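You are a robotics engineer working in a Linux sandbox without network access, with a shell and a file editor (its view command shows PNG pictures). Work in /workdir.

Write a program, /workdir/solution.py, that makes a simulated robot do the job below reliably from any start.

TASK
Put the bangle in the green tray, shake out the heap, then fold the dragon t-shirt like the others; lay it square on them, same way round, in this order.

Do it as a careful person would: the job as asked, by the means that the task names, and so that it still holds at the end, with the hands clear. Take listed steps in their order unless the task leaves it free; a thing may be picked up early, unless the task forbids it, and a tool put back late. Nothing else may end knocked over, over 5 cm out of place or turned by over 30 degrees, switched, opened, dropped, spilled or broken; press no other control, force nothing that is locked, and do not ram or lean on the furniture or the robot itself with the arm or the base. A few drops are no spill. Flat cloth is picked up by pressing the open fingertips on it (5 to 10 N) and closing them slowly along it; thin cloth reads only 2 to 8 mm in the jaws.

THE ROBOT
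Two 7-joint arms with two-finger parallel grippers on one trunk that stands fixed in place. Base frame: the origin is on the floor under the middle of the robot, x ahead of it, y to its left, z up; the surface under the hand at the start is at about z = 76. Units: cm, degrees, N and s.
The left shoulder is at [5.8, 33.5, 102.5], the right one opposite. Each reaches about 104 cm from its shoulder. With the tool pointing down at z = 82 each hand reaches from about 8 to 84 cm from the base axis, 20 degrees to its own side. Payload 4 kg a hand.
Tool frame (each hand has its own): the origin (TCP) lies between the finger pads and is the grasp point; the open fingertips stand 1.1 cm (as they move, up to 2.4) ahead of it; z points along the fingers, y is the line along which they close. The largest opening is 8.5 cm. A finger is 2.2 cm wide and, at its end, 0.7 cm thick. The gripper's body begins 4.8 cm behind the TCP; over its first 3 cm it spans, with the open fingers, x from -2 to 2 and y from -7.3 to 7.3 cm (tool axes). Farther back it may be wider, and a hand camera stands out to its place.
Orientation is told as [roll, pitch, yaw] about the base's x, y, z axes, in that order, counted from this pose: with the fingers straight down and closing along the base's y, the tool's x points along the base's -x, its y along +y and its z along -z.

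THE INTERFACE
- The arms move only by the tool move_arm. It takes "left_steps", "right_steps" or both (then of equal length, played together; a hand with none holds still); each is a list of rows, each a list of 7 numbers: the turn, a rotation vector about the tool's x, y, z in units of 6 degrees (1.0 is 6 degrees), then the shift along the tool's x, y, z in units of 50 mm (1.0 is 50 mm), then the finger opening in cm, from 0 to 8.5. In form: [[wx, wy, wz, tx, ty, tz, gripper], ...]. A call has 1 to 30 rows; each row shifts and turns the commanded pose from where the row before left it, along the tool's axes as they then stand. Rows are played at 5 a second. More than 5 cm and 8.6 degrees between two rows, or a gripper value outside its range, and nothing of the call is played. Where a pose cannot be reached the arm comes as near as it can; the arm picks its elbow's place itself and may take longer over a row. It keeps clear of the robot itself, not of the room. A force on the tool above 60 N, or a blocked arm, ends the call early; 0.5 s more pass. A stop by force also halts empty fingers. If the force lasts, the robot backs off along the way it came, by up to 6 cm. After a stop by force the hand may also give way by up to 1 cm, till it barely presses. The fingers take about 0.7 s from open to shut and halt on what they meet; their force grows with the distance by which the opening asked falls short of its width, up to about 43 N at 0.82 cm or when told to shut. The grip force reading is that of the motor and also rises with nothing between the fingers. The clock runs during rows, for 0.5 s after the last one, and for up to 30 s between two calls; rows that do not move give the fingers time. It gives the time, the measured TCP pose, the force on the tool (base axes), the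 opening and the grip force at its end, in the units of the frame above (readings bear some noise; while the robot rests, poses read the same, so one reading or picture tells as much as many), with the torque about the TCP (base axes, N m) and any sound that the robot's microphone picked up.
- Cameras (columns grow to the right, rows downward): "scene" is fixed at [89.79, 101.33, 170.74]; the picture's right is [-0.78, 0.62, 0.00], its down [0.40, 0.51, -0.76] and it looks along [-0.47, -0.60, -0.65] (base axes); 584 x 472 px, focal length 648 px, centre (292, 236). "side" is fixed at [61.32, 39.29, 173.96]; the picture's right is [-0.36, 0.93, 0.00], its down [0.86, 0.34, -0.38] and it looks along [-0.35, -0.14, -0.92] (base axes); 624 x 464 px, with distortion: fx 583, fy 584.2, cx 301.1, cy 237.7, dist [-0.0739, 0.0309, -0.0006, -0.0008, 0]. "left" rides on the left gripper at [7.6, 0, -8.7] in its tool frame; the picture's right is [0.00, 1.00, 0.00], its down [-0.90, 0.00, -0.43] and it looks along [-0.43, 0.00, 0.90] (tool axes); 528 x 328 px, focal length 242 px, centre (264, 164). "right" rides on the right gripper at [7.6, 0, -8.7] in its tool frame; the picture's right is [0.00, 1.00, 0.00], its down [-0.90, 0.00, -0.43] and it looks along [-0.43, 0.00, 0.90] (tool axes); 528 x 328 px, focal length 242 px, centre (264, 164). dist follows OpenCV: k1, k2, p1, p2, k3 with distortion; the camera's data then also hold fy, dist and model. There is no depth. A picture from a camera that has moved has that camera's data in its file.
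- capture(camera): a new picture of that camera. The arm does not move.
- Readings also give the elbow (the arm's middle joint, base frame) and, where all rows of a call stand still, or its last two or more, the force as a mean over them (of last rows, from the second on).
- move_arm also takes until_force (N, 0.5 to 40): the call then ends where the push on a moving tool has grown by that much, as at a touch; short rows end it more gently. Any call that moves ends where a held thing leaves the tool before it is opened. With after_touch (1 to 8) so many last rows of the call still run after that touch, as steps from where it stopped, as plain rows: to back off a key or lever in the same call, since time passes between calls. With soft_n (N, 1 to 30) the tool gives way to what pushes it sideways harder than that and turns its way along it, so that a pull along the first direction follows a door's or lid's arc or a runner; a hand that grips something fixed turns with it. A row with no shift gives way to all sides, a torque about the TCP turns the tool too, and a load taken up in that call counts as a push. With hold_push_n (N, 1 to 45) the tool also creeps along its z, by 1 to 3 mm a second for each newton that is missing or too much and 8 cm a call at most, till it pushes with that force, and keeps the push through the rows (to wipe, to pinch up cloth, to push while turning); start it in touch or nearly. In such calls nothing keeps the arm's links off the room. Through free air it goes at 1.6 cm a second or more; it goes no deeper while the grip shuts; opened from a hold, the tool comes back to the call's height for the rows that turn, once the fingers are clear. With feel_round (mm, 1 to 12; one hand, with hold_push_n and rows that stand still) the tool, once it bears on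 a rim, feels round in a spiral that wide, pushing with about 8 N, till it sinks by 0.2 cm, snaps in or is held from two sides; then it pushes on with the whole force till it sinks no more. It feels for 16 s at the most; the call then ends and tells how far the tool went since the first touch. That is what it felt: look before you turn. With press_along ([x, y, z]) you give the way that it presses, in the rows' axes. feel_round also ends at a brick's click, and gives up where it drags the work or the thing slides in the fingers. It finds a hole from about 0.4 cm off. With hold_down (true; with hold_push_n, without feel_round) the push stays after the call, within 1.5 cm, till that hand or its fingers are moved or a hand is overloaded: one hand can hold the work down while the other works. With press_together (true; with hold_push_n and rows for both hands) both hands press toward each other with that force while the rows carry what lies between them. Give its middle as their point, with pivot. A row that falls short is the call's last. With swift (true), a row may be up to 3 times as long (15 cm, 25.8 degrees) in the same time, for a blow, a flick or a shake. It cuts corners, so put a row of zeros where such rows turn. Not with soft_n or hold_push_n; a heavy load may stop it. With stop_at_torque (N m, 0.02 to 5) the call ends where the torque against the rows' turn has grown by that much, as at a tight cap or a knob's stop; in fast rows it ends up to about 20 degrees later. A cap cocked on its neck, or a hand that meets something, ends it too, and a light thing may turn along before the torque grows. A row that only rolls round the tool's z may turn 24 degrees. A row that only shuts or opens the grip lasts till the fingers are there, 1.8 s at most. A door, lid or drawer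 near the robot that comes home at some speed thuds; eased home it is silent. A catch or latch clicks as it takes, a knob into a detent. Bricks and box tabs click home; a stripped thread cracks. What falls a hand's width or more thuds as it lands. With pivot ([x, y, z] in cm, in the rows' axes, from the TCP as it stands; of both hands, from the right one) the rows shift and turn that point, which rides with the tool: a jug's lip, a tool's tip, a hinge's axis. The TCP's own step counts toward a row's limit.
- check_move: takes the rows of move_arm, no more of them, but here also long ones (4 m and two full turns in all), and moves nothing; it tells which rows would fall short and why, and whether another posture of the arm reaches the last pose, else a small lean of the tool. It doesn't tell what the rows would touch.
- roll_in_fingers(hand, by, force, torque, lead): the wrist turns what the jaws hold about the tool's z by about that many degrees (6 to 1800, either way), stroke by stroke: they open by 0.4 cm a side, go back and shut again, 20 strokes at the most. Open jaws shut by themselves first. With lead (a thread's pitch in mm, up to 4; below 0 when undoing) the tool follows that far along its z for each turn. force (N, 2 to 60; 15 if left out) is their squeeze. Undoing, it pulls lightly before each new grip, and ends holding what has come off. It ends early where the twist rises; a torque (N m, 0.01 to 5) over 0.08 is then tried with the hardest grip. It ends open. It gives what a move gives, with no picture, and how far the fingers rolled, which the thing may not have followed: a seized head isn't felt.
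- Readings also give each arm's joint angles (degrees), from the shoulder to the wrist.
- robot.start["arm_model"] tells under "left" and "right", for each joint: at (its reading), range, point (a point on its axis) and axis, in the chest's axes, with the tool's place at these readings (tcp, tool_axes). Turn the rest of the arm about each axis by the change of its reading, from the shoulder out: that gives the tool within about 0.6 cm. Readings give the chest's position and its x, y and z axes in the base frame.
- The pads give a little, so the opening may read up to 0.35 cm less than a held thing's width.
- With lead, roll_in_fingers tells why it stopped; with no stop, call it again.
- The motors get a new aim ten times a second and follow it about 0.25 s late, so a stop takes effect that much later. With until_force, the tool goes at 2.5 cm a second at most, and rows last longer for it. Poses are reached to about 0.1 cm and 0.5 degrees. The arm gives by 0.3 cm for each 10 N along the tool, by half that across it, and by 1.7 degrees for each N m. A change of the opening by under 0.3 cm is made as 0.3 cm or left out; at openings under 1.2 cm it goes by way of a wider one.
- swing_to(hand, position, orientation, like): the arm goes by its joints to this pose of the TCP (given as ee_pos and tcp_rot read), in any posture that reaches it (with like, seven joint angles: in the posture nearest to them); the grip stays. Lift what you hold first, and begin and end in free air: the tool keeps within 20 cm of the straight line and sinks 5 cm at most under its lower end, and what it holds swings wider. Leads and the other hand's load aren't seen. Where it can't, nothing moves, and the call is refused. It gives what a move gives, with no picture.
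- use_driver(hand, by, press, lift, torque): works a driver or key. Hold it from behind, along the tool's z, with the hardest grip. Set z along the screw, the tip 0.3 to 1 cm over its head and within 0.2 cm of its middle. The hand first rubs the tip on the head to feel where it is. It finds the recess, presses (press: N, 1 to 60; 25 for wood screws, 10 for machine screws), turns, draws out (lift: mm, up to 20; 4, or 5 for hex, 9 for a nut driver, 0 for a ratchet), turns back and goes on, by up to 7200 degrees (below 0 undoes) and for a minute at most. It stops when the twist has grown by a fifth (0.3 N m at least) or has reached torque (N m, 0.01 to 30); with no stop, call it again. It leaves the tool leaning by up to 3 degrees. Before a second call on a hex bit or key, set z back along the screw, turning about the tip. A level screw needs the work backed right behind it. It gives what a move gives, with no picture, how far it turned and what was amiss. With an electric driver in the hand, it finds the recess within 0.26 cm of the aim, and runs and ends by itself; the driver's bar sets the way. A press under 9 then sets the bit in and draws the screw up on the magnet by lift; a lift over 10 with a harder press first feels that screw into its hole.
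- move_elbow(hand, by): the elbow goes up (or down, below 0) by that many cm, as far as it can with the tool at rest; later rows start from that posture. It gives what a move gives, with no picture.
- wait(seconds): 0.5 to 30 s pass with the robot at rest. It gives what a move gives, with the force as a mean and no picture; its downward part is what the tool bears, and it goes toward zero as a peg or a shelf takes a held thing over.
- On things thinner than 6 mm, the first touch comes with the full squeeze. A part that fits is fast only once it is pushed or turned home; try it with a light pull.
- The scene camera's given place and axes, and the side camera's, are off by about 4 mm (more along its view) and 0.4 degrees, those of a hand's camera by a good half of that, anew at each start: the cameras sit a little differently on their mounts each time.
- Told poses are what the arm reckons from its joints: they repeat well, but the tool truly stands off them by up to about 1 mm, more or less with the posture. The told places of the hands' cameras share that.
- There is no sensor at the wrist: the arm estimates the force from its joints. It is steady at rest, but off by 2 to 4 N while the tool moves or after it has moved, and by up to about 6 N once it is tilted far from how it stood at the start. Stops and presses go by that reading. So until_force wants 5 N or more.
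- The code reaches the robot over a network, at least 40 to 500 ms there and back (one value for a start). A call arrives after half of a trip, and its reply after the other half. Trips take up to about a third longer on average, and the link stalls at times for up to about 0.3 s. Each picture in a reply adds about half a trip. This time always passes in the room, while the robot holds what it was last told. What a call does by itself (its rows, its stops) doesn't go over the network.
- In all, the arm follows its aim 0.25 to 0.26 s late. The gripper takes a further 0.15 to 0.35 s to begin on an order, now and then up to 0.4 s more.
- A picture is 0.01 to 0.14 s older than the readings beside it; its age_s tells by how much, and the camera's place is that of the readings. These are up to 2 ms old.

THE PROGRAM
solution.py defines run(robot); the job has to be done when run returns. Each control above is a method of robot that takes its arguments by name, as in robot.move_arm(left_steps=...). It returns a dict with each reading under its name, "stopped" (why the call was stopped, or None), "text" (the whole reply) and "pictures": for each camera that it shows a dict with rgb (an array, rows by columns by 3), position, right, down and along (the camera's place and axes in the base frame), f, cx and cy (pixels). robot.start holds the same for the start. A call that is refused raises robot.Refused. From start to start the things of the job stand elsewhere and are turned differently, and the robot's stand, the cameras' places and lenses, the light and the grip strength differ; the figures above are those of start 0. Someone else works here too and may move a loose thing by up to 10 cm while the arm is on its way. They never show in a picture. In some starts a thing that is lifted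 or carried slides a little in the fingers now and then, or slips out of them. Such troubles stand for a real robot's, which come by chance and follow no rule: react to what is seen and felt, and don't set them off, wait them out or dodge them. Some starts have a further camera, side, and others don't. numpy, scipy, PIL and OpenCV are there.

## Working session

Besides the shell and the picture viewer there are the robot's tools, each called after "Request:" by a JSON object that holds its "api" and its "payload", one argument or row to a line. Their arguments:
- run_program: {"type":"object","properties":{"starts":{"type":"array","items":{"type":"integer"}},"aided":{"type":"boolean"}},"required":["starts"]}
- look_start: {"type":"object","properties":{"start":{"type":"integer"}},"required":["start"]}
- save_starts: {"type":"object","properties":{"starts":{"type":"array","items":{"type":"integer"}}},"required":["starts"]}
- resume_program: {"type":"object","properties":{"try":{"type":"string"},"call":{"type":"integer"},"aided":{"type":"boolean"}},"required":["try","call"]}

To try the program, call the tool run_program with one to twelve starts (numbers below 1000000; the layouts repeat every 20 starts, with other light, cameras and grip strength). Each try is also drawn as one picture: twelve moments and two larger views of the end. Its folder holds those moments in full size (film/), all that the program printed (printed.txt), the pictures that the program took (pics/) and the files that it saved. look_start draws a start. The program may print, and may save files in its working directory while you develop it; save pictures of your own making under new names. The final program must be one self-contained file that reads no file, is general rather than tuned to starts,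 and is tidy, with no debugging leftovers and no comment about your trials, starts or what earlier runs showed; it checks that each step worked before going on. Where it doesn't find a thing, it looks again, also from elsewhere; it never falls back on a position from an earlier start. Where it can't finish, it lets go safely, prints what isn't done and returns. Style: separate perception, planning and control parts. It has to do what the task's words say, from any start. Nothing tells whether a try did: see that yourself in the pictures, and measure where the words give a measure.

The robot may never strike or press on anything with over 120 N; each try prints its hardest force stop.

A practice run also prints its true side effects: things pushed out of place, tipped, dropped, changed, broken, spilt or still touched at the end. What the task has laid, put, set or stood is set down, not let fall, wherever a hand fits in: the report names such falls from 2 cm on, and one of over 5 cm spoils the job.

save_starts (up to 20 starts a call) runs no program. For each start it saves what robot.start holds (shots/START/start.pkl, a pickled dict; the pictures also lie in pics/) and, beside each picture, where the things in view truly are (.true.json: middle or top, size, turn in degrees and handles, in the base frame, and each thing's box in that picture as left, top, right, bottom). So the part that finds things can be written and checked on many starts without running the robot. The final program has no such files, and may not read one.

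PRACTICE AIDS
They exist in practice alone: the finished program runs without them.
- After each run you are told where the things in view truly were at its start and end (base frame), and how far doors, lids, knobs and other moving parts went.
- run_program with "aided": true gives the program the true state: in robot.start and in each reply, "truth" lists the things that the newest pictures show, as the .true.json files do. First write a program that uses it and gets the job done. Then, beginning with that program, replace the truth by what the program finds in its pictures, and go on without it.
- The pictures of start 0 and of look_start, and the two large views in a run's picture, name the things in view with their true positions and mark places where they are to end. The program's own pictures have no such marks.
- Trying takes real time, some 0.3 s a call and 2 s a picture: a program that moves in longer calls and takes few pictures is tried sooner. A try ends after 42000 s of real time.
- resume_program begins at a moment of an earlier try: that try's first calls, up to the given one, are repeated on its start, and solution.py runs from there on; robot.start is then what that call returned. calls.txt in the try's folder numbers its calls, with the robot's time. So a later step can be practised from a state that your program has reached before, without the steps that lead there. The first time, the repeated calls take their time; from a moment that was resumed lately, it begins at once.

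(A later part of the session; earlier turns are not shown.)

```bash
cd /workdir && cat src/p0_head.py src/p1_perception.py
```

```text
"""Bangle into the tray; shake out the heap; fold the t-shirt and lay it on the pile.

Lengths are in cm and angles in degrees, in the base frame. A place on the shirt is
(u, v): u runs across it from its middle line, v from the hem toward the collar.
"""
import re
from contextlib import suppress
from dataclasses import dataclass

import cv2
import numpy as np
from scipy import ndimage, optimize, stats
from scipy.spatial import KDTree
from scipy.spatial.transform import Rotation, Slerp

HANDS = ("left", "right")
TABLE = 76.0
BANGLE_RADIUS = 3.35
PILE_TOP, PILE_BULGE = TABLE + 4.0, (1.2, 0.4)

HALF_SHIRT = np.array([(24, 0), (24, 41), (29.5, 40), (36, 52), (20, 62), (8.3, 66.7), (4, 65.2)])
OUTLINE = np.vstack([HALF_SHIRT, HALF_SHIRT[::-1] * [-1, 1]])
SHIRT_LENGTH = HALF_SHIRT[:, 1].max()
PRINT_PLACE, PRINT_RADIUS = np.array([0, 42.0]), 10.3


class GiveUp(Exception):
    """A step cannot be finished."""


def norm(vector):
    return np.linalg.norm(vector, axis=-1)


def unit(angle):
    return np.array([np.cos(np.radians(angle)), np.sin(np.radians(angle))])


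def bearing(vector):
    return np.degrees(np.arctan2(vector[1], vector[0]))


def wrap(angle, period=360):
    return (angle + period / 2) % period - period / 2


# ---------------------------------------------------------------- perception

CELL = 1 / 3
ORIGIN = np.array([12.0, -78.0])
GRID = ORIGIN + CELL * np.moveaxis(np.indices((300, 504)), 0, -1)
OPEN_FINGER = np.array([(84, 190), (126, 190), (166, 243), (265, 272), (265, 330), (118, 330), (106, 294), (80, 232)])


def cells(points):
    """Map places as OpenCV points."""
    return np.round((np.asarray(points)[..., :2] - ORIGIN)[..., ::-1] / CELL).astype(np.int32)


def area(mask):
    return mask.sum() * CELL ** 2


def blur(image, sigma):
    return cv2.GaussianBlur(image.astype(np.float32), (0, 0), sigma / CELL)


def depth(mask):
    """How far each cell lies inside the mask."""
    return CELL * cv2.distanceTransform(mask.astype(np.uint8), cv2.DIST_L2, 5)


def grown(mask, by):
    return depth(~mask) <= by if by > 0 else depth(mask) > -by


def opened(mask, radius):
    return grown(grown(mask, -radius), radius)


def closed(mask, radius):
    return ndimage.binary_fill_holes(grown(grown(mask, radius), -radius) | mask)


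def patches(mask, least):
    """The connected parts of a mask from a given area on, largest first."""
    labels, _ = ndimage.label(mask)
    sizes = np.bincount(labels.ravel()) * CELL ** 2
    return [labels == k for k in np.argsort(-sizes) if k and sizes[k] >= least]


def filled(*polygons):
    mask = np.zeros(GRID.shape[:2], np.uint8)
    for polygon in polygons:
        cv2.fillPoly(mask, [cells(polygon)], 1)
    return mask > 0


def hull(mask):
    return cv2.convexHull(GRID[mask].astype(np.float32))[:, 0].astype(float)


def lookup(image, points):
    index = np.moveaxis((np.asarray(points)[..., :2] - ORIGIN) / CELL, -1, 0)
    values = ndimage.map_coordinates(image, index.reshape(2, -1), order=1, mode="nearest")
    return values.reshape(index.shape[1:])


class TopView:
    """A picture of an open hand's camera, redrawn as a map of log colours at one height."""

    def __init__(self, picture, height=TABLE + 0.3):
        self.height, self.camera = height, np.array(picture["position"])
        rays = np.dstack([GRID, np.full(GRID.shape[:2], height)]) - self.camera
        ahead = np.maximum(rays @ picture["along"], 1e-3)
        pixel = [(picture[centre] + picture["f"] * (rays @ picture[axis]) / ahead).astype(np.float32)
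                 for centre, axis in (("cx", "right"), ("cy", "down"))]
        free = np.ones(picture["rgb"].shape[:2], np.uint8)
        for side in (1, -1):
            cv2.fillPoly(free, [(OPEN_FINGER * [side, 1] + [picture["cx"], 0]).astype(np.int32)], 0)
        self.seen = grown(cv2.remap(free, *pixel, cv2.INTER_NEAREST) > 0, -0.7)
        rgb = cv2.remap(np.ascontiguousarray(picture["rgb"]), *pixel, cv2.INTER_LINEAR, borderMode=cv2.BORDER_REPLICATE)
        self.colour = np.log(blur(rgb, 0.25) + 8)
        self.light = self.colour.mean(-1)
        redness = self.colour[..., 0] - self.colour[..., 1]
        wood = self.seen & (self.light > np.median(self.light[self.seen])) & (np.abs(redness - 0.2) < 0.2)
        self.redness = redness - np.median(redness[wood]) if wood.any() else redness - 0.2

    def dark(self):
        return self.seen & (self.light < np.median(self.light[self.seen]) - 0.75)

    def coloured(self):
        return self.seen & (np.abs(self.redness) > 0.25)

    def things(self):
        slope = np.hypot(*np.gradient(blur(self.colour[..., 2], 0.5), CELL))
        return (slope > 0.13) & grown(self.seen, -0.7) | self.dark() | self.coloured()


def find_bangle(picture):
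    """The middle of the orange ring, or None."""
    view = TopView(picture, TABLE + 1.1)
    for patch in patches(opened(closed(view.seen & (view.redness > 0.18), 0.7), 1), 20):
        middle, radius = cv2.minEnclosingCircle(GRID[patch].astype(np.float32))
        round_ = 2.8 < radius < 5.5 and area(patch) > 0.7 * np.pi * radius ** 2
        if round_ and lookup(view.redness, middle) < 0.18:
            return GRID[patch].mean(0)
    return None


def find_held_bangle(picture, tip):
    """The middle of the bangle whose wall is between the fingertips, or None."""
    circle = BANGLE_RADIUS * unit(np.arange(0, 360, 10)).T
    match = np.max([lookup(1.0 * (TopView(picture, tip[2] + up).redness > 0.18), tip[:2] + circle[:, None] + circle).mean(1)
                    for up in (1, 3)], 0)
    return tip[:2] + circle[match.argmax()] if match.max() > 0.35 else None


def find_tray(picture):
    """Corners of the green tray's rim, or None unless all of it shows."""
    view = TopView(picture, TABLE + 2)
    for patch in patches(closed(view.seen & (view.redness < -0.23), 2.5), 40):
        box = cv2.minAreaRect(GRID[patch].astype(np.float32))
        if 9 < min(box[1]) and max(box[1]) < 20 and view.redness[patch].min() < -0.33 and view.seen[grown(patch, 0.5)].all():
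            return cv2.boxPoints(box).astype(float)
    return None


def follow_tray(picture, corners):
    """The tray's corners anew, from a near picture that may show only a part of it or none."""
    view = TopView(picture, TABLE + 2)
    green = view.seen & (view.redness < -0.25)
    wood = view.seen & (np.abs(view.redness) < 0.1) & (view.light > np.median(view.light[view.seen]) - 0.3)
    middle = corners.mean(0)
    body = GRID[filled(corners)][::5] - middle
    places = GRID[norm(GRID - middle) < 12]
    match = lookup(1.0 * green - wood, places[:, None] + body).mean(1) - 0.01 * norm(places - middle)
    return corners - middle + places[match.argmax()] if match.max() > 0.25 and norm(view.camera[:2] - middle) < 14 else corners


@dataclass
class Stack:
    """A folded garment: its middle, the bearing of its collar end and its size."""
    middle: np.ndarray
    heading: float
    length: float
    width: float

    def place(self, along, across):
        """The point that far from the folded end, and to the left of the middle line."""
        return self.middle + (along - self.length / 2) * unit(self.heading) + across * unit(self.heading + 90)

    def corners(self):
        return np.array([self.place(a * self.length, b * self.width / 2) for a, b in ((0, 1), (0, -1), (1, -1), (1, 1))])


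def box_round(mask, heading):
    """The rectangle round a mask, along its straight edges and nearest to a heading."""
    slope = np.gradient(blur(mask, 1))
    normals = slope[0] + 1j * slope[1]
    heading += wrap(np.angle((normals ** 4).sum(), deg=True) / 4 - heading, 90)
    axes = np.array([unit(heading), unit(heading + 90)])
    low, high = np.percentile(GRID[mask] @ axes.T, (0.1, 99.9), axis=0)
    return Stack((low + high) / 2 @ axes, heading, *(high - low + CELL))


def skyline(mask, origin, heading):
    """For each cm to the left of a line, how far ahead along it a mask reaches."""
    offsets = GRID[mask] - origin
    lefts = np.round(offsets @ unit(heading + 90)).astype(int)
    steps = np.unique(lefts)
    return steps, ndimage.maximum(offsets @ unit(heading), lefts - steps[0], steps - steps[0]) + CELL / 2


def find_neck(mask, origin, heading):
    """The middle of the neck, near a line along the shirt, and by how much the outline there is off."""
    lefts, reach = (values[2:-2] for values in skyline(mask, origin, heading))
    fits = []
    for middle in np.arange(-6, 6.1, 0.25):
        near = np.abs(lefts - middle) < 18
        rest = reach[near] - np.interp(np.abs(lefts[near] - middle), *HALF_SHIRT[:2:-1].T)
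        fits.append((np.abs(rest - np.median(rest)).mean(), middle, np.median(rest) + SHIRT_LENGTH))
    error, left, ahead = min(fits)
    return origin + left * unit(heading + 90) + ahead * unit(heading), error


def straight_edge(mask, origin, outward, half):
    """The ends, right one first, of the mask's edge that lies ahead of a point, and how far it bulges at most."""
    lefts, reach = skyline(mask, origin, outward)
    near = np.abs(lefts) <= half
    line = stats.theilslopes(reach[near], lefts[near], method="joint")[:2]
    ends = [origin + left * unit(outward + 90) + np.polyval(line, left) * unit(outward) for left in (-half, half)]
    return np.array(ends), (reach - np.polyval(line, lefts))[near].max()


def find_pile(picture, near):
    """The pile of coloured garments that lies nearest to a place, or None; its collar is told by the seams."""
    view = TopView(picture, PILE_TOP - 0.5)
    least = 0.2
    for _ in range(2):
        found = patches(opened(closed(view.seen & (view.redness > least), 0.4), 1.5), 400)
        if not found:
            return None
        mask = min(found, key=lambda patch: norm(GRID[patch].mean(0) - near))
        least = 0.6 * np.median(view.redness[mask])
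    seams = (blur(view.light, 1) - view.light)[grown(mask, -2.5)]
    collar = np.median(GRID[grown(mask, -2.5)][seams > np.percentile(seams, 98)], 0)
    top = box_round(mask, bearing(collar - GRID[mask].mean(0)))
    return Stack(top.middle, top.heading, top.length + PILE_BULGE[0], top.width + PILE_BULGE[1])


def patched(colour, known):
    """A colour map in which the unknown cells are filled in from the known ones."""
    small = cv2.resize(np.dstack([colour, np.ones(known.shape)]) * known[..., None], None, fx=1 / 6, fy=1 / 6,
                       interpolation=cv2.INTER_AREA)
    spread = sum(weight * cv2.GaussianBlur(small, (0, 0), sigma) for weight, sigma in ((1, 1.5), (0.02, 4), (1e-4, 16)))
    guess = cv2.resize(spread[..., :3] / (spread[..., 3:] + 1e-15), known.shape[::-1])
    return np.where(known[..., None], colour, guess)


@dataclass
class Sight:
    """Masks of the shirt, of its print and of all that a camera saw."""
    cloth: np.ndarray
    ink: np.ndarray
    seen: np.ndarray

    def inside(self, point, by=1.3):
        """The nearest point that lies well on the cloth."""
        points = GRID[grown(self.cloth, -by)]
        return points[norm(points - point).argmin()]

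    def end(self, heading):
        """A point just inside the cloth's farthest end in a direction."""
        points = GRID[self.cloth]
        return self.inside(points[(points @ unit(heading)).argmax()])


class Backdrop:
    """How the table looks from one place without the shirt, which lies within `hidden` in this view."""

    def __init__(self, view, edge, hidden):
        self.view = view
        on_top = GRID[..., 0] > edge + 1.7
        self.taken = closed(view.things() & on_top, 1) & ~hidden
        self.fixed = grown(self.taken, 1) | (GRID[..., 0] < edge)
        self.wood = view.seen & on_top & ~self.fixed & ~hidden
        self.bare = patched(view.colour, self.wood)
        glare = np.maximum(blur(self.bare[..., 2], 2) - np.median(self.bare[self.wood, 2]), 0)
        self.weight = np.exp(-10 * glare) / (20 ** 2 + norm(GRID - view.camera[:2]) ** 2) ** 2

    def votes(self, picture):
        """Weighted votes of a later picture from the same place: seen, pale cloth, dark, and dark red."""
        view = TopView(picture, self.view.height)
        both = view.seen & self.view.seen
        change = view.colour - self.view.colour
        counts, bins = np.histogram(change[both & self.wood][:, 2], 100, (-1, 1))
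        gain = np.median(change[both & self.wood & (np.abs(change[..., 2] - bins[counts.argmax()] - 0.01) < 0.04)], 0)
        same = self.fixed & (np.abs(change - gain).max(-1) < 0.25)
        red, green, blue = np.moveaxis(view.colour - gain - self.bare, -1, 0)
        pale = np.clip(blue / 0.4, -0.2, 1.2) * 0.4 + np.clip((blue - red) / 0.2, -0.5, 1.2) * 0.3 \
            + np.clip((green - red) / 0.1, -0.5, 1.2) * 0.3
        dark = ~same & (green < -0.2)
        return both * self.weight * np.array([both, pale * (~same & (green > -0.5)), dark, dark & (red - green > 0.2)])


def find_shirt(backdrops, pictures, without_ink):
    """Masks of the shirt and of its print; the print is not looked for in `without_ink`."""
    votes = sum(backdrop.votes(picture) for backdrop, picture in zip(backdrops, pictures))
    pale, dark, red = votes[1:] / (votes[0] + 1e-20)
    cloth = opened(pale > 0.36, 0.6)
    ink = (dark > 0.5) & grown(opened((red > 0.5) & ~without_ink, 0.3), 4) & grown(cloth, PRINT_RADIUS + 1) & ~without_ink
    found = patches(closed(cloth | ink, 1.5), 100)
    if not found:
        raise GiveUp("the shirt is not to be seen")
    return Sight(found[0], ink & found[0], votes[0] > 0)


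class Table:
    """What is where on the table at the start."""

    def __init__(self, pictures):
        views = [TopView(picture) for picture in pictures]
        self.edge = self.near_edge(views)
        self.top = (GRID[..., 0] > self.edge) & closed(np.any([view.seen for view in views], 0), 3)
        self.heap = self.find_heap(views)
        self.backdrops = [Backdrop(view, self.edge, grown(self.heap, 5)) for view in views]
        things = np.any([backdrop.taken for backdrop in self.backdrops], 0)
        bulky = opened(closed(np.any([view.dark() for view in views], 0) & things, 1), 4)
        for patch in patches(bulky, 250):
            things |= closed(things & grown(patch, 18), 7)
        self.taken = opened(closed(things, 0.5), 1.2)

    @staticmethod
    def near_edge(views):
        light = np.ma.concatenate([np.ma.array(np.diff(blur(view.light, 0.4), axis=0), mask=~view.seen[:-1])
                                   for view in views], 1)
        step = np.ma.median(light, 1).filled(0)[:int(40 / CELL)]
        return ORIGIN[0] + CELL * (np.flatnonzero(step > 0.6 * step.max())[-1] - 0.5)

    def find_heap(self, views):
        things = np.any([view.things() for view in views], 0) & (GRID[..., 0] > self.edge + 1.7)
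        coloured = np.any([view.coloured() for view in views], 0)
        bright = np.any([view.seen & (view.light > np.median(view.light[view.seen])) for view in views], 0)
        rumpled = closed(things & ~grown(opened(closed(coloured, 0.5), 3), 3), 2)
        found = [patch for patch in patches(opened(rumpled, 3), 200) if bright[patch].mean() > 0.35]
        if not found:
            raise GiveUp("no heap is to be seen")
        return filled(hull(min(found, key=lambda patch: norm(GRID[patch].mean(0)))))

    def shirt(self, pictures):
        """The shirt, from pictures taken where the first ones were."""
        return find_shirt(self.backdrops, pictures, grown(self.taken, 1) | ~self.top)


def cut(polygon, normal, offset):
    """The part of a polygon on the inner side of a line."""
    beyond = polygon @ normal - offset
    following = np.roll(polygon, -1, 0)
    crosses = beyond * np.roll(beyond, -1) < 0
    share = beyond / np.where(crosses, beyond - np.roll(beyond, -1), 1)
    points = np.stack([polygon, polygon + share[:, None] * (following - polygon)], 1)
    return points[np.stack([beyond <= 0, crosses], 1)]


def mirrored(points, normal, offset):
    return points - 2 * (points @ normal - offset)[..., None] * normal


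@dataclass
class Shirt:
    """A flat shirt with one straight fold: what lies beyond `crease` in the direction `flap` is turned over.

    `hem` is the middle of the hem, `heading` the bearing of the collar; u runs to the left of it."""
    hem: np.ndarray
    heading: float
    flap: float = 0.0
    crease: float = 99.0
    misfit: float = 0.0
    face_up: bool = False

    def place(self, points):
        return self.hem + np.asarray(points) @ np.array([unit(self.heading + 90), unit(self.heading)])

    def beyond(self, point):
        return np.asarray(point) @ unit(self.flap) - self.crease

    def parts(self, polygon=OUTLINE):
        """Where the main part of a shape on the shirt lies, and where its turned part."""
        normal = unit(self.flap)
        turned = mirrored(cut(polygon, -normal, -self.crease), normal, self.crease)
        return self.place(cut(polygon, normal, self.crease)), self.place(turned)

    def print_parts(self):
        return self.parts(PRINT_PLACE + PRINT_RADIUS * unit(np.arange(0, 360, 20)).T)


class ShirtFit:
    """Fits the outline of a once folded shirt to what is seen."""
    MIDDLE = np.array([0, 33.0])

    def __init__(self, sight):
        self.sight, self.places = sight, GRID[1::3, 1::3].copy()
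        self.cloth, self.ink, self.seen = (cv2.resize(mask.astype(np.float32), None, fx=CELL, fy=CELL, interpolation=cv2.INTER_AREA)
                                           for mask in (sight.cloth, sight.ink, sight.seen))

    def shirt(self, values):
        x, y, heading, flap, crease = values
        shirt = Shirt(np.zeros(2), heading, flap, crease + self.MIDDLE @ unit(flap))
        shirt.hem = np.array([x, y]) - shirt.place(self.MIDDLE)
        return shirt

    def drawn(self, polygons):
        image = np.zeros(self.sight.cloth.shape, np.uint8)
        for polygon in filter(len, polygons):
            cv2.fillPoly(image, [cells(polygon)], 255)
        return cv2.resize(image, self.cloth.shape[::-1], interpolation=cv2.INTER_AREA) * np.float32(1 / 255)

    def misfit(self, values):
        shirt = self.shirt(values)
        surplus = (self.drawn(shirt.parts()) - self.cloth) * self.seen
        inward = shirt.crease - (self.places - shirt.hem) @ unit(shirt.heading + 90 - shirt.flap)
        wrong = (np.abs(surplus) * np.where((surplus > 0) & (inward < 10), 0.4, 1)).sum()
        if self.ink.any():
            wrong += 2 * (self.ink * (1 - self.drawn(shirt.print_parts()))).sum()
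        return wrong / self.cloth.sum()

    def guesses(self):
        """Each way to fold the shirt, laid with its crease along each long side of the cloth."""
        corners = cv2.approxPolyDP(hull(self.sight.cloth).astype(np.float32), 2, True)[:, 0]
        sides = np.roll(corners, -1, 0) - corners
        outward = [bearing(side) - 90 for side in sides[np.argsort(-norm(sides))[:3]]]
        middle, stage = GRID[self.sight.cloth].mean(0), GRID.mean((0, 1))
        for flap in range(0, 360, 10):
            for crease in (0, 4, 8, 12, 16, 21, 26, 36):
                moments = cv2.moments(self.drawn(self.shirt([*stage, 0, flap, crease]).parts()))
                offset = ORIGIN + CELL + np.array([moments["m01"], moments["m10"]]) / moments["m00"] - stage
                for side in outward:
                    heading = side - 90 + flap
                    yield np.array([*(middle - norm(offset) * unit(bearing(offset) + heading)), heading, flap, crease])

    def refined(self, guess):
        simplex = guess + np.vstack([np.zeros(5), np.diag([2, 2, 5, 7, 2])])
        return optimize.minimize(self.misfit, guess, method="Nelder-Mead",
                                 options={"initial_simplex": simplex, "xatol": 0.2, "fatol": 1e-3, "maxfev": 250})

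    def shows_front(self, shirt):
        """Whether the main part lies face up, by where the print shows."""
        main, turned = (self.drawn([part]) for part in shirt.print_parts())
        covered = self.drawn(shirt.parts()[1:])
        expected = [(False, 0 * main), (False, turned), (True, main), (True, main * (1 - covered))]
        return min(expected, key=lambda case: np.maximum(case[1] - self.ink, 6 * (self.ink - case[1])).sum())[0]

    def best(self):
        unlike = []
        for guess in sorted(self.guesses(), key=self.misfit):
            if len(unlike) < 14 and all(np.abs(wrap(guess[2:4] - other[2:4])).max() > 15 for other in unlike):
                unlike.append(guess)
        fits = [self.refined(guess) for guess in unlike]
        fit = self.refined(min(fits, key=lambda fit: fit.fun).x)
        shirt = self.shirt(fit.x)
        shirt.misfit, shirt.face_up = fit.fun, self.shows_front(shirt)
        return shirt
```

```bash
cd /workdir && cat src/p2_planning.py src/p3_control.py
```

```text
# ------------------------------------------------------------------ planning

SHOULDER = {"left": np.array([5.8, 33.5, 102.5]), "right": np.array([5.8, -33.5, 102.5])}
UPPER_ARM, FOREARM, WRIST_TO_TIP, TCP_TO_TIP = 42.1, 31.4, 33.4, 2.4
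ARM_CLEARANCE = 17.0
FINGERS_DOWN = Rotation.from_matrix(np.diag([1.0, -1.0, -1.0]))
CAMERA_FROM_TIP, CAMERA_SLANT = np.array([7.6, 0, -11.1]), 25.5

HEM_HOLD, SHOULDER_HOLD, SLEEVE_HOLD = np.array([23, 2.0]), np.array([26, 56.5]), np.array([33.5, 51])
CORNER_INSET, COLLAR_INSET = 2.8, np.array([2.0, 3.8])
UPPER_HOLD = {1: SHOULDER_HOLD, -1: SHOULDER_HOLD}
FOLD_TAKES, TAPER = 2.0, 1.0


@dataclass
class Pose:
    """Where the shut fingertips are, the bearing of the camera's side and where the fingers lean to.

    With no yaw the hand keeps the one it has; with no lean it leans no more than its reach needs."""
    point: np.ndarray
    yaw: float = None
    lean: np.ndarray = None

    def moved(self, by=(0, 0), up=0.0):
        return Pose(self.point + [*by, up], self.yaw, self.lean)


def over(place, height, yaw=None):
    return Pose(np.array([*place, TABLE + height]), yaw)


def attitude(yaw, lean):
    lean = np.asarray(lean, float)
    tilt = Rotation.from_rotvec(np.stack([lean[..., 1], -lean[..., 0], 0 * lean[..., 0]], -1), degrees=True)
    return tilt * Rotation.from_rotvec(np.multiply.outer(yaw, [0, 0, 1]), degrees=True) * FINGERS_DOWN


def viewpoint(x, y, z, yaw=0):
    """The pose that has the hand's camera look straight down from a point."""
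    lean = CAMERA_SLANT * unit(yaw)
    return Pose(np.array([x, y, z]) - attitude(yaw, lean).apply(CAMERA_FROM_TIP), yaw, lean)


def pile_lookout(place):
    """The right hand's viewpoint over a place, turned so that the wrist is neither too near its shoulder nor too far."""
    poses = [viewpoint(*place, 134, yaw) for yaw in (90, -90)]
    return min(poses, key=lambda pose: abs(norm(place - 17 * unit(pose.yaw) - SHOULDER["right"][:2]) - 46))


def arm_joints(hand, points, leans):
    """Elbow and wrist, with the elbow up, and the way the fingers point."""
    tilt = np.radians(norm(leans))[..., None]
    fingers = np.concatenate([np.sinc(tilt / np.pi) * np.radians(leans), -np.cos(tilt)], -1)
    wrist = points - WRIST_TO_TIP * fingers
    line = wrist - SHOULDER[hand]
    length = norm(line)[..., None]
    line = line / length
    up = np.insert(-0.4 * outward(hand, points), 2, 1, axis=-1)
    up = up - line * (line * up).sum(-1, keepdims=True)
    along = np.minimum((length ** 2 + UPPER_ARM ** 2 - FOREARM ** 2) / (2 * length), UPPER_ARM)
    elbow = SHOULDER[hand] + along * line + np.sqrt(UPPER_ARM ** 2 - along ** 2) * up / (norm(up)[..., None] + 1e-9)
    return elbow, wrist, fingers


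def least_tilt(hand, points, toward, leans=np.zeros(2), avoid=None):
    """The least further tilt in a direction with which each point is reached, and whether it is.

    `avoid` are points of the other arm."""
    tilts = np.arange(121.0)
    points, leans = points[..., None, :], leans[..., None, :] + tilts[:, None] * toward[..., None, :]
    elbow, wrist, fingers = arm_joints(hand, points, leans)
    stretch = norm(wrist - SHOULDER[hand])
    fine = (stretch < 71.8) & (((wrist - elbow) * fingers).sum(-1) > FOREARM * np.cos(np.radians(105)))
    if avoid is not None:
        fine &= KDTree(avoid).query(arm_points(hand, points, leans))[0].min(-1) > ARM_CLEARANCE
    return tilts[np.where(fine.any(-1), fine.argmax(-1), stretch.argmin(-1))], fine.any(-1)


def within_reach(hand, points, leans):
    """The leans, with as much more outward tilt as the points need."""
    away = outward(hand, points)
    return leans + away * least_tilt(hand, points, away, leans)[0][..., None]


def arm_points(hand, points, leans):
    elbow, wrist, fingers = arm_joints(hand, points, leans)
    shoulder = SHOULDER[hand] + 0 * wrist
    chain = [shoulder - [0, 0, 25], shoulder, elbow, wrist, wrist + (WRIST_TO_TIP - 9) * fingers]
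    return np.concatenate([np.linspace(a, b, 7, axis=-2) for a, b in zip(chain, chain[1:])], -2)


def outward(hand, points):
    away = (points - SHOULDER[hand])[..., :2]
    return away / norm(away)[..., None]


def eased(values, reach):
    """A smooth curve that lies nowhere under the values."""
    return ndimage.uniform_filter1d(ndimage.maximum_filter1d(values, 2 * reach + 1), 2 * reach + 1, mode="nearest")


def trace(hand, poses):
    """Points, yaws and leans in small steps through some poses."""
    knots = np.arange(len(poses))
    steps = np.linspace(0, knots[-1], 16 * knots[-1] + 1)

    def between(values):
        return np.stack([np.interp(steps, knots, column) for column in np.transpose(values)], -1)

    points = between([pose.point for pose in poses])
    yaws = np.interp(steps, *zip(*[(k, pose.yaw) for k, pose in enumerate(poses) if pose.yaw is not None]))
    leans = within_reach(hand, points, np.zeros(2))
    leans += between([(0, 0) if pose.lean is None else pose.lean - lean for pose, lean in zip(poses, leans[::16])])
    return points, yaws, within_reach(hand, points, leans)


def keep_apart(traces):
    """Where the arms would meet, the hand nearer to the robot leans more, so that its arm passes below."""
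    inner, outer = sorted(HANDS, key=lambda hand: traces[hand][0][:, 0].mean())
    points, _, leans = traces[inner]
    away, more = outward(inner, points), np.arange(0, 76, 3.0)
    ducked = arm_points(inner, points[:, None], leans[:, None] + more[:, None] * away[:, None])
    other = arm_points(outer, traces[outer][0], traces[outer][2])
    gaps = norm(ducked[:, :, :, None] - other[:, None, None]).min((2, 3))
    needed = more[np.minimum(gaps, ARM_CLEARANCE).argmax(1)]
    ramp = np.minimum(1, np.arange(len(points)) / 6)
    leans += away * (needed + (eased(needed, 3) - needed) * ramp[::-1])[:, None] * ramp[:, None]


def sag(rotations, opening):
    """Outer points of the gripper, from the place of the shut fingertips, in base axes."""
    short = 5.7 - np.sqrt(5.7 ** 2 - (opening / 2 - 0.63) ** 2)
    boxes = [(1.1, opening / 2 + 0.6, -short), (2, 6.4 + 0.1 * opening, -7.2), (4.6, 4.6, -14)]
    points = [(a * x, b * y, z) for x, y, z in boxes for a in (1, -1) for b in (1, -1)] + [(10, 4, -10), (10, -4, -10)]
    return np.array(points) @ np.swapaxes(rotations.as_matrix(), -1, -2)


def grip_pose(hand, place, yaw, turn=0.0, height=0.0, avoid=None):
    """A pose with both fingertips on a place, as near to a yaw as the reach allows; None if it is too far.

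    `turn` is how far the hand is to turn afterwards."""
    point = np.array([*place, TABLE + height])
    radial = bearing(outward(hand, point))
    yaws = radial + wrap(yaw - radial, 5) + np.arange(-110, 111, 5.0)
    tilts, fine = least_tilt(hand, point + [[[0, 0, 0]], [[0, 0, 7]]], unit(yaws).T, avoid=avoid)
    tilts, fine = tilts.max(0), fine.all(0)
    cost = tilts + 0.8 * np.abs(wrap(yaws - yaw, 180)) + 0.01 * np.abs(yaws + turn / 2 - radial) + 999 * ~fine \
        + 3 * np.maximum(np.abs(yaws + turn - radial) - 125, 0)
    best = cost.argmin()
    return Pose(point, yaws[best], tilts[best] * unit(yaws[best])) if fine[best] and tilts[best] < 66 else None


def grip_pair(places, yaws, turns=(0, 0), height=0.0):
    """Grips for both hands, the nearer one leaning so that its arm passes below the other; or None."""
    grips, avoid = {}, None
    for hand, place, yaw, turn in sorted(zip(HANDS, places, yaws, turns), key=lambda hold: -hold[1][0]):
        grips[hand] = grip_pose(hand, place, yaw, turn, height, avoid)
        if grips[hand] is None:
            return None
        avoid = arm_points(hand, grips[hand].point, grips[hand].lean)
    return grips


def bangle_grip(bangle, tray):
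    """A place on the bangle's wall that is clear of the tray's rim, and the yaw that straddles the wall there."""
    def merit(side):
        from_rim = abs(cv2.pointPolygonTest(tray.astype(np.float32), tuple(bangle + BANGLE_RADIUS * unit(side)), True))
        return min(from_rim, 5) - 0.01 * abs(wrap(side - 90, 180))

    side = max(range(0, 360, 10), key=merit)
    return bangle + BANGLE_RADIUS * unit(side), wrap(side - 90, 180)


def hanging_room(frame, lefts, wanted):
    """How far back in a frame the hands can be held up without coming over their shoulders."""
    def cramped(ahead):
        return any(norm(frame.place((left, ahead)) - SHOULDER[hand][:2]) < 25 for hand, left in zip(HANDS, lefts))

    return next((ahead + 1 for ahead in range(0, wanted, -1) if cramped(ahead)), wanted)


class Room:
    """Finds places on the table that are free and within reach."""

    def __init__(self, table):
        maybe_tall = table.taken & (GRID[..., 0] > table.edge + 52)
        free = table.top & ~table.taken & ~grown(opened(maybe_tall, 5), 5)
        self.clearance = depth(free) - depth(~free)
        self.bare = depth(table.top & ~table.taken)
        self.hindrance = np.maximum(blur(grown(table.taken, 2), 2), 0.3 * ~table.top)[::3, ::3].astype(np.float32)
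        self.floor = TABLE + (PILE_TOP - TABLE) * table.taken

    def is_clear(self, place, margin=1.5):
        return lookup(self.bare, place) > margin

    def overlap(self, polygon):
        """For each origin, the area of a polygon round it that would lie on things or off the table."""
        kernel = cv2.fillPoly(np.zeros((181, 181), np.float32), [np.round(polygon[:, ::-1] + 90).astype(np.int32)], 1)
        return cv2.filter2D(self.hindrance, -1, kernel, borderType=cv2.BORDER_REPLICATE).ravel()

    def best_frame(self, headings, body, spots, pinched, reached, extra=lambda places, heading: 0):
        """The origin and heading that suit a polygon and some points best, all given as (left, ahead).

        `spots` have a margin to keep and a weight, `pinched` points a hand, `reached` ones a hand and a height."""
        origins, best = GRID[::3, ::3].reshape(-1, 2), (np.inf,)
        for heading in headings:
            frame = Shirt(origins, heading)
            cost = extra(origins, heading) + 0.06 * self.overlap(Shirt(np.zeros(2), heading).place(body))
            for point, margin, weight in spots:
                room = lookup(self.clearance, frame.place(point))
                cost = cost + weight * (np.maximum(margin - room, 0) + 0.05 * np.maximum(margin + 3 - room, 0))
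            for point, hand in pinched:
                far = norm(frame.place(point) - SHOULDER[hand][:2])
                cost = cost + 0.15 * np.maximum(far - 68, 0) + 3 * np.maximum(far - 92, 0)
            for point, hand, height in reached:
                places = frame.place(point)
                far = np.hypot(norm(places - SHOULDER[hand][:2]), TABLE + height - SHOULDER[hand][2])
                cost = cost + 0.05 * np.maximum(far - 85, 0) + 20 * np.maximum(far - 103, 0) + np.maximum(24 - places[:, 0], 0)
            best = min(best, (cost.min(), heading, tuple(origins[cost.argmin()])))
        return Shirt(np.array(best[2]), best[1])

    def for_line(self):
        """Where the left hand ends when it draws the shirt out into a line, and the way it goes."""
        body = [(7, 4), (18, -30), (18, -66), (6, -82), (-6, -82), (-18, -66), (-18, -30), (-7, 4)]
        return self.best_frame(range(40, 111, 5), body, [((0, 0), 8, 3), ((0, -78), 6, 2)],
                               [((0, 0), "left"), ((0, -50), "left"), ((0, -70), "right")], [((0, -78), "left", 82)])

    def for_spread(self, span):
        """Where the middle of the held edge ends when the shirt is laid out by two far corners, and the way it goes."""
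        body = [(span / 2, 2), (32, -20), (15, -46), (-15, -46), (-32, -20), (-span / 2, 2)]
        spots = [((side * left, ahead), margin, weight) for side in (1, -1)
                 for left, ahead, margin, weight in ((span / 2, 0, 8, 4), (12, -44, 3, 2))]
        return self.best_frame(range(-30, 31, 5), body, spots, [((span / 2, 0), "left"), ((-span / 2, 0), "right")],
                               [((span / 2, -52), "left", 52), ((-span / 2, -52), "right", 52)])

    def for_shirt(self, width):
        """Where the shirt is to lie for its folds."""
        near, collar = np.array([-1, 1]), np.array([width / 2, SHIRT_LENGTH]) - COLLAR_INSET
        holds = [(HEM_HOLD, "left"), (SHOULDER_HOLD, "right")]
        spots = [(HEM_HOLD * near, 5, 3), (SLEEVE_HOLD * near, 3, 0.4), (SHOULDER_HOLD * near, 4, 3),
                 (collar, 4, 3), (collar * near, 4, 3), (SHOULDER_HOLD, 6, 4), (HEM_HOLD, 4, 3)]
        pinched = holds + [(collar * near, "left"), (collar, "right")]
        reached = [(hold - [65, 0], hand, 64) for hold, hand in holds]
        return self.best_frame(range(-125, -69, 2), OUTLINE, spots, pinched, reached)

    def for_packet(self, strip, pile):
        """Where the long strip is best folded across, on its way to the pile."""
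        half = pile.width / 2 - CORNER_INSET
        corners = [((half, 2), "left"), ((half, pile.length), "left"), ((-half, pile.length), "right"), ((-half, 2), "right")]

        def detour(origins, heading):
            aside = [np.abs((origins + 14 * unit(heading) - stack.middle) @ unit(stack.heading + 90)) for stack in (strip, pile)]
            return 0.004 * aside[0] ** 2 + 0.002 * aside[1] ** 2 + 0.05 * norm(origins - pile.middle) \
                + 0.003 * (wrap(heading - strip.heading - 180) ** 2 + wrap(heading - pile.heading) ** 2)

        frame = self.best_frame(range(60, 111, 2), [point for point, _ in corners], [(point, 7, 2) for point, _ in corners],
                                corners, [], detour)
        return Stack(frame.place((0, pile.length / 2)), frame.heading, pile.length, strip.width)


def free_hold(shirt, sight, point):
    """Where a point of the shirt can be pinched without another part of it, or None."""
    beyond = shirt.beyond(point)
    place = shirt.place(mirrored(point, unit(shirt.flap), shirt.crease) if beyond > 0 else point)
    other = shirt.parts()[0 if beyond > 0 else 1].astype(np.float32)
    overlaps = len(other) > 2 and cv2.pointPolygonTest(other, tuple(place), True) > -1.5
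    hold = sight.inside(place)
    return None if overlaps and abs(beyond) > 5 or norm(hold - place) > 8 else hold


def side_holds(shirt, sight, room):
    """Grips on the hem corner and the shoulder of one side, and how far the left hand is to untwist its corner; or None.

    The side by which the shirt comes to lie face down is preferred."""
    wearers_left = -1 if shirt.face_up else 1
    twist = 45 if area(sight.ink) > 0.8 * np.pi * PRINT_RADIUS ** 2 or lies_open(shirt) else 150 if sight.ink.any() else 120
    for side in (wearers_left, -wearers_left):
        places = [free_hold(shirt, sight, point * [side, 1]) for point in (HEM_HOLD, SHOULDER_HOLD)]
        if any(place is None or not room.is_clear(place) for place in places):
            continue
        heading = bearing(places[1] - places[0])
        turn = wrap(-100 - heading)
        grips = grip_pair(places, (heading, heading), (turn + twist, turn))
        if grips and abs(wrap(heading + 90)) < 85 and norm(places[1] - places[0]) > 25:
            return grips, twist
    return None


def lies_open(shirt):
    """Whether no more than a sleeve or an edge is turned over."""
    return shirt.beyond([(u, v) for u in (-19, 19) for v in (3, 60)]).max() < 0


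def side_fold(shirt, sight, room, side, crease):
    """Grips and routes that turn one side of the shirt in, over a line from hem to collar; or None."""
    heading = bearing(crease[1] - crease[0])
    inward = unit(heading - 90 * side)
    choices = {"left": np.linspace(HEM_HOLD, HEM_HOLD + [0, 15], 6), "right": np.linspace(UPPER_HOLD[side], (21, 60), 6)}
    grips, routes = {}, {}
    for hand in HANDS:
        places = filter(room.is_clear, (sight.inside(shirt.place(point * [side, 1])) for point in choices[hand]))
        grips[hand] = next(filter(None, (grip_pose(hand, place, heading) for place in places)), None)
        if grips[hand] is None:
            return None
        radius = (crease[0] - grips[hand].point[:2]) @ inward - FOLD_TAKES
        routes[hand] = [grips[hand].moved(inward * radius * (1 - np.cos(angle)), 1.3 + 0.6 * radius * np.sin(angle))
                        for angle in np.radians((30, 60, 90, 120, 150, 180))]
    return grips, routes, inward


def far_crease(shirt, sight, width):
    """Where the first crease belongs: half a width from the neck, and a little nearer to the middle at the hem."""
    neck, _ = find_neck(sight.cloth, shirt.hem, shirt.heading)
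    return np.array([shirt.place((width / 2 - TAPER, 0)), neck + width / 2 * unit(shirt.heading + 90)])


def ready_to_fold(shirt, sight, room, width, attempt):
    """Whether the shirt lies open, face down and within reach; less is asked after many attempts."""
    return shirt.misfit < 0.065 + 0.002 * attempt and not shirt.face_up and lies_open(shirt) and abs(wrap(shirt.heading + 100)) < 35 \
        and side_fold(shirt, sight, room, 1, far_crease(shirt, sight, width)) is not None


def near_crease(shirt, sight, width):
    """Where the second crease belongs, by where the first one came to lie; None if that is too far off."""
    across = unit(shirt.heading + 90)
    (upper, lower), bulge = straight_edge(sight.cloth, shirt.place((0, 33)), shirt.heading + 90, 27)
    neck, _ = find_neck(sight.cloth, shirt.hem, shirt.heading)
    half = (upper - neck) @ across
    if bulge > 3 or abs(half - width / 2) > 4 or abs((upper - lower) @ across - TAPER) > 7:
        return None
    width = np.clip(2 * half, width - 0.8, width + 0.8)
    return np.array([lower - (width - 2 * TAPER) * across, upper - width * across])


def flaws(stack, sight, length, width):
    """By how many cm a folded shirt is off in its size, its edges and the place of its neck."""
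    neck, outline = find_neck(sight.cloth, stack.middle, stack.heading)
    sides = [skyline(sight.cloth, stack.middle, stack.heading + turn)[1] for turn in (90, 180, 270)]
    return {"length": stack.length - length, "width": stack.width - width, "collar": outline,
            "neck": (neck - stack.middle) @ unit(stack.heading + 90), "edges": max(side.max() - np.median(side) for side in sides)}


# ------------------------------------------------------------------- control

READING_ZERO = Rotation.from_matrix(np.diag([-1.0, 1.0, -1.0]))
WIDE_OPEN, EMPTY_GAP = 8.5, 0.08


class Mishap(Exception):
    """A move or a grip failed in a way that a new try may mend."""


class Arms:
    """Moves the hands by poses of their fingertips."""

    def __init__(self, robot):
        self.robot, self.reading, self.floor = robot, robot.start, None
        self.opening = {hand: min(self.gap(hand), WIDE_OPEN) for hand in HANDS}

    def gap(self, hand):
        return self.reading[f"{hand}_finger_gap"]

    def push(self, hand):
        return self.reading[f"{hand}_force"][2]

    def holds(self, hand):
        return self.opening[hand] == 0 and self.gap(hand) > EMPTY_GAP

    def rotation(self, hand):
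        return Rotation.from_euler("xyz", self.reading[f"{hand}_tcp_rot"], degrees=True) * READING_ZERO

    def pose(self, hand):
        fingers = self.rotation(hand).apply([0, 0, 1])
        lean = np.degrees(np.arccos(np.clip(-fingers[2], -1, 1))) * unit(bearing(fingers))
        yaw = bearing((FINGERS_DOWN * attitude(0, lean).inv() * self.rotation(hand)).apply([1, 0, 0]))
        point = self.reading[f"{hand}_ee_pos"] + TCP_TO_TIP * fingers
        radial = bearing(outward(hand, point))
        return Pose(point, radial + wrap(yaw - radial), lean)

    def picture(self, hand):
        return self.robot.capture(camera=hand)["pictures"][hand]

    def swing(self, hand, pose):
        """Goes to a pose by the joints, into the posture with the elbow up and the wrist unwound."""
        rotation = attitude(pose.yaw, pose.lean)
        base = bearing(outward(hand, pose.point)) * (1 if hand == "right" else -1)
        self.reading = self.robot.swing_to(
            hand=hand, position=(pose.point - rotation.apply([0, 0, TCP_TO_TIP])).tolist(),
            orientation=(rotation * READING_ZERO).as_euler("xyz", degrees=True).tolist(), like=[float(base), 15, 0, 40, 0, 100, 0])

    def raise_elbow(self, hand):
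        """Brings an elbow back up that has wandered to the side."""
        if abs(self.reading[f"{hand}_joint angles"][2]) > 45:
            with suppress(self.robot.Refused):
                self.reading = self.robot.move_elbow(hand=hand, by=15)

    def play(self, steps, **options):
        """Plays (fingertip point, rotation, opening) steps, one a row, going on after rows that fall a little short."""
        stride, first = 2.97 if options.get("swift") else 0.99, 0
        count = len(next(iter(steps.values())))
        while first < count:
            rows = {f"{hand}_steps": self.rows(hand, path[first:first + 30], stride) for hand, path in steps.items()}
            self.reading = self.robot.move_arm(**rows, **options)
            short = re.search(r"as far as the arm can: rows? (\d+)", self.reading["text"])
            first = min(count, first + (max(1, int(short[1])) if short else 30))
            self.opening.update({hand: path[first - 1][2] for hand, path in steps.items()})
            if self.reading["stopped"]:
                if "until_force" in options:
                    return
                raise Mishap(self.reading["stopped"])
            if any(norm(self.pose(hand).point - path[first - 1][0]) > 4 for hand, path in steps.items()):
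                raise Mishap("a hand fell short")

    def rows(self, hand, path, stride):
        point, rotation, rows = np.array(self.reading[f"{hand}_ee_pos"]), self.rotation(hand), []
        for tip, aim, opening in path:
            turn = (rotation.inv() * aim).as_rotvec(degrees=True)
            shift = rotation.inv().apply(tip - aim.apply([0, 0, TCP_TO_TIP]) - point)
            turn, shift = turn / max(1, norm(turn) / (8.6 * stride)), shift / max(1, norm(shift) / (5 * stride))
            rows.append([*(turn / 6).tolist(), *(shift / 5).tolist(), float(opening)])
            point, rotation = point + rotation.apply(shift), rotation * Rotation.from_rotvec(turn, degrees=True)
        return rows

    def above_floor(self, points, rotations, opening):
        if self.floor is None:
            return points
        gripper = points[..., None, :] + sag(rotations, opening)
        lacking = (lookup(self.floor, gripper) + 0.5 - gripper[..., 2]).max(-1)
        return points + np.multiply.outer(np.maximum(lacking, 0), [0, 0, 1])

    def move(self, routes, opening=None, speed=23.0, **options):
        """Takes hands through equally many poses each, at so many cm a second."""
        legs = len(next(iter(routes.values())))
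        traces = {hand: trace(hand, [self.pose(hand), *routes.get(hand, [self.pose(hand)] * legs)]) for hand in HANDS}
        keep_apart(traces)
        paths, time = {}, 1e-6
        for hand in routes:
            points, yaws, leans = traces[hand]
            rotations = attitude(yaws, leans)
            points = self.above_floor(points, rotations, self.opening[hand] if opening is None else opening)
            turns = np.degrees((rotations[:-1].inv() * rotations[1:]).magnitude())
            time = np.maximum(time, np.maximum(norm(np.diff(points, axis=0)) / speed, turns / max(40, 1.7 * speed)))
            paths[hand] = points, rotations
        time = np.r_[0, np.cumsum(time)]
        beats = np.linspace(0, time[-1], int(np.ceil(5 * time[-1])) + 1)[1:]
        self.play({hand: [(np.array([np.interp(beat, time, column) for column in points.T]), rotation,
                           self.opening[hand] if opening is None else opening)
                          for beat, rotation in zip(beats, Slerp(time, rotations)(beats))]
                   for hand, (points, rotations) in paths.items()}, **({"swift": True} if speed > 24 else {}), **options)

    def set_fingers(self, hands, opening):
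        self.play({hand: [(self.pose(hand).point, self.rotation(hand), opening)] for hand in hands})

    def touching(self, hand, point, opening, lift):
        """The step that has the lowest corner of the fingers that far over a point."""
        rotation = self.rotation(hand)
        return point + [0, 0, lift - sag(rotation, opening)[:4, 2].min()], rotation, opening

    def pinch(self, grips, opening=4.5, thickness=0.1):
        """Presses the open fingertips on the cloth and shuts them along it."""
        self.move({hand: [grip.moved(up=14), grip.moved(up=7)] for hand, grip in grips.items()}, opening, speed=40)
        for _ in range(2):
            free = {hand: self.push(hand) for hand in grips}
            self.play({hand: [self.touching(hand, grip.point, opening, thickness + lift) for lift in (4, 1.5, 0.4, -0.2)]
                       for hand, grip in grips.items()})
            lifts = {hand: thickness - 0.2 + np.clip(0.03 * (self.push(hand) - free[hand] - 8), -0.3, 1.5) for hand in grips}
            self.play({hand: [self.touching(hand, grip.point, share * opening, lifts[hand]) for share in (1, 0.75, 0.5, 0.27, 0)]
                       for hand, grip in grips.items()})
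            grips = {hand: grip for hand, grip in grips.items() if not self.holds(hand)}
            if not grips:
                return
            opening, thickness = opening + 2, thickness - 0.2
            self.move({hand: [grip.moved(up=4)] for hand, grip in grips.items()})
            self.set_fingers(grips, opening)
        raise Mishap("the fingers came up empty")

    def check_hold(self, hands):
        if not all(self.holds(hand) for hand in hands):
            raise Mishap("the cloth slipped out")

    def stretch(self, most):
        """Moves the hands apart till the cloth between them pulls, or to a greatest span; gives the span."""
        between = self.pose("left").point - self.pose("right").point
        apart = unit(bearing(between)) * max(most - norm(between), 1) / 2
        self.move({"left": [self.pose("left").moved(apart)], "right": [self.pose("right").moved(-apart)]}, speed=2.5, until_force=5.5)
        self.check_hold(HANDS)
        return norm(self.pose("left").point - self.pose("right").point)

    def shake(self, hands, heading, angle):
        """Flicks the hands from their wrists, three times."""
        steps = {}
        for hand in hands:
            tip, rotation = self.pose(hand).point, self.rotation(hand)
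            flicked = Rotation.from_rotvec([*(angle * unit(heading - 90)), 0], degrees=True) * rotation
            out = tip + flicked.apply([0, 0, WRIST_TO_TIP]) - rotation.apply([0, 0, WRIST_TO_TIP])
            steps[hand] = 3 * (2 * [(out, flicked, 0)] + 2 * [(tip, rotation, 0)])
        self.play(steps, swift=True)
        self.check_hold(hands)

    def release(self, hands, strokes=None, opening=3.5):
        """Opens the fingers, strokes each pinched edge down with them and lifts them off."""
        shares = ((0, 0), (0.25, 0), (0.5, 0), (0.75, 0), (1, 0.3), (1, 2.5), (1, 6)) if strokes else ((0, 0), (0, 2.5), (0, 6))
        steps = {}
        for hand, stroke in zip(hands, strokes or np.zeros((2, 2))):
            pose = self.pose(hand)
            tips = pose.point + [[*(share * stroke), up] for share, up in shares]
            rotations = attitude(np.full(len(tips), pose.yaw), within_reach(hand, tips, pose.lean))
            steps[hand] = [(tip, rotation, opening) for tip, rotation in zip(self.above_floor(tips, rotations, opening), rotations)]
        self.play(steps)
```

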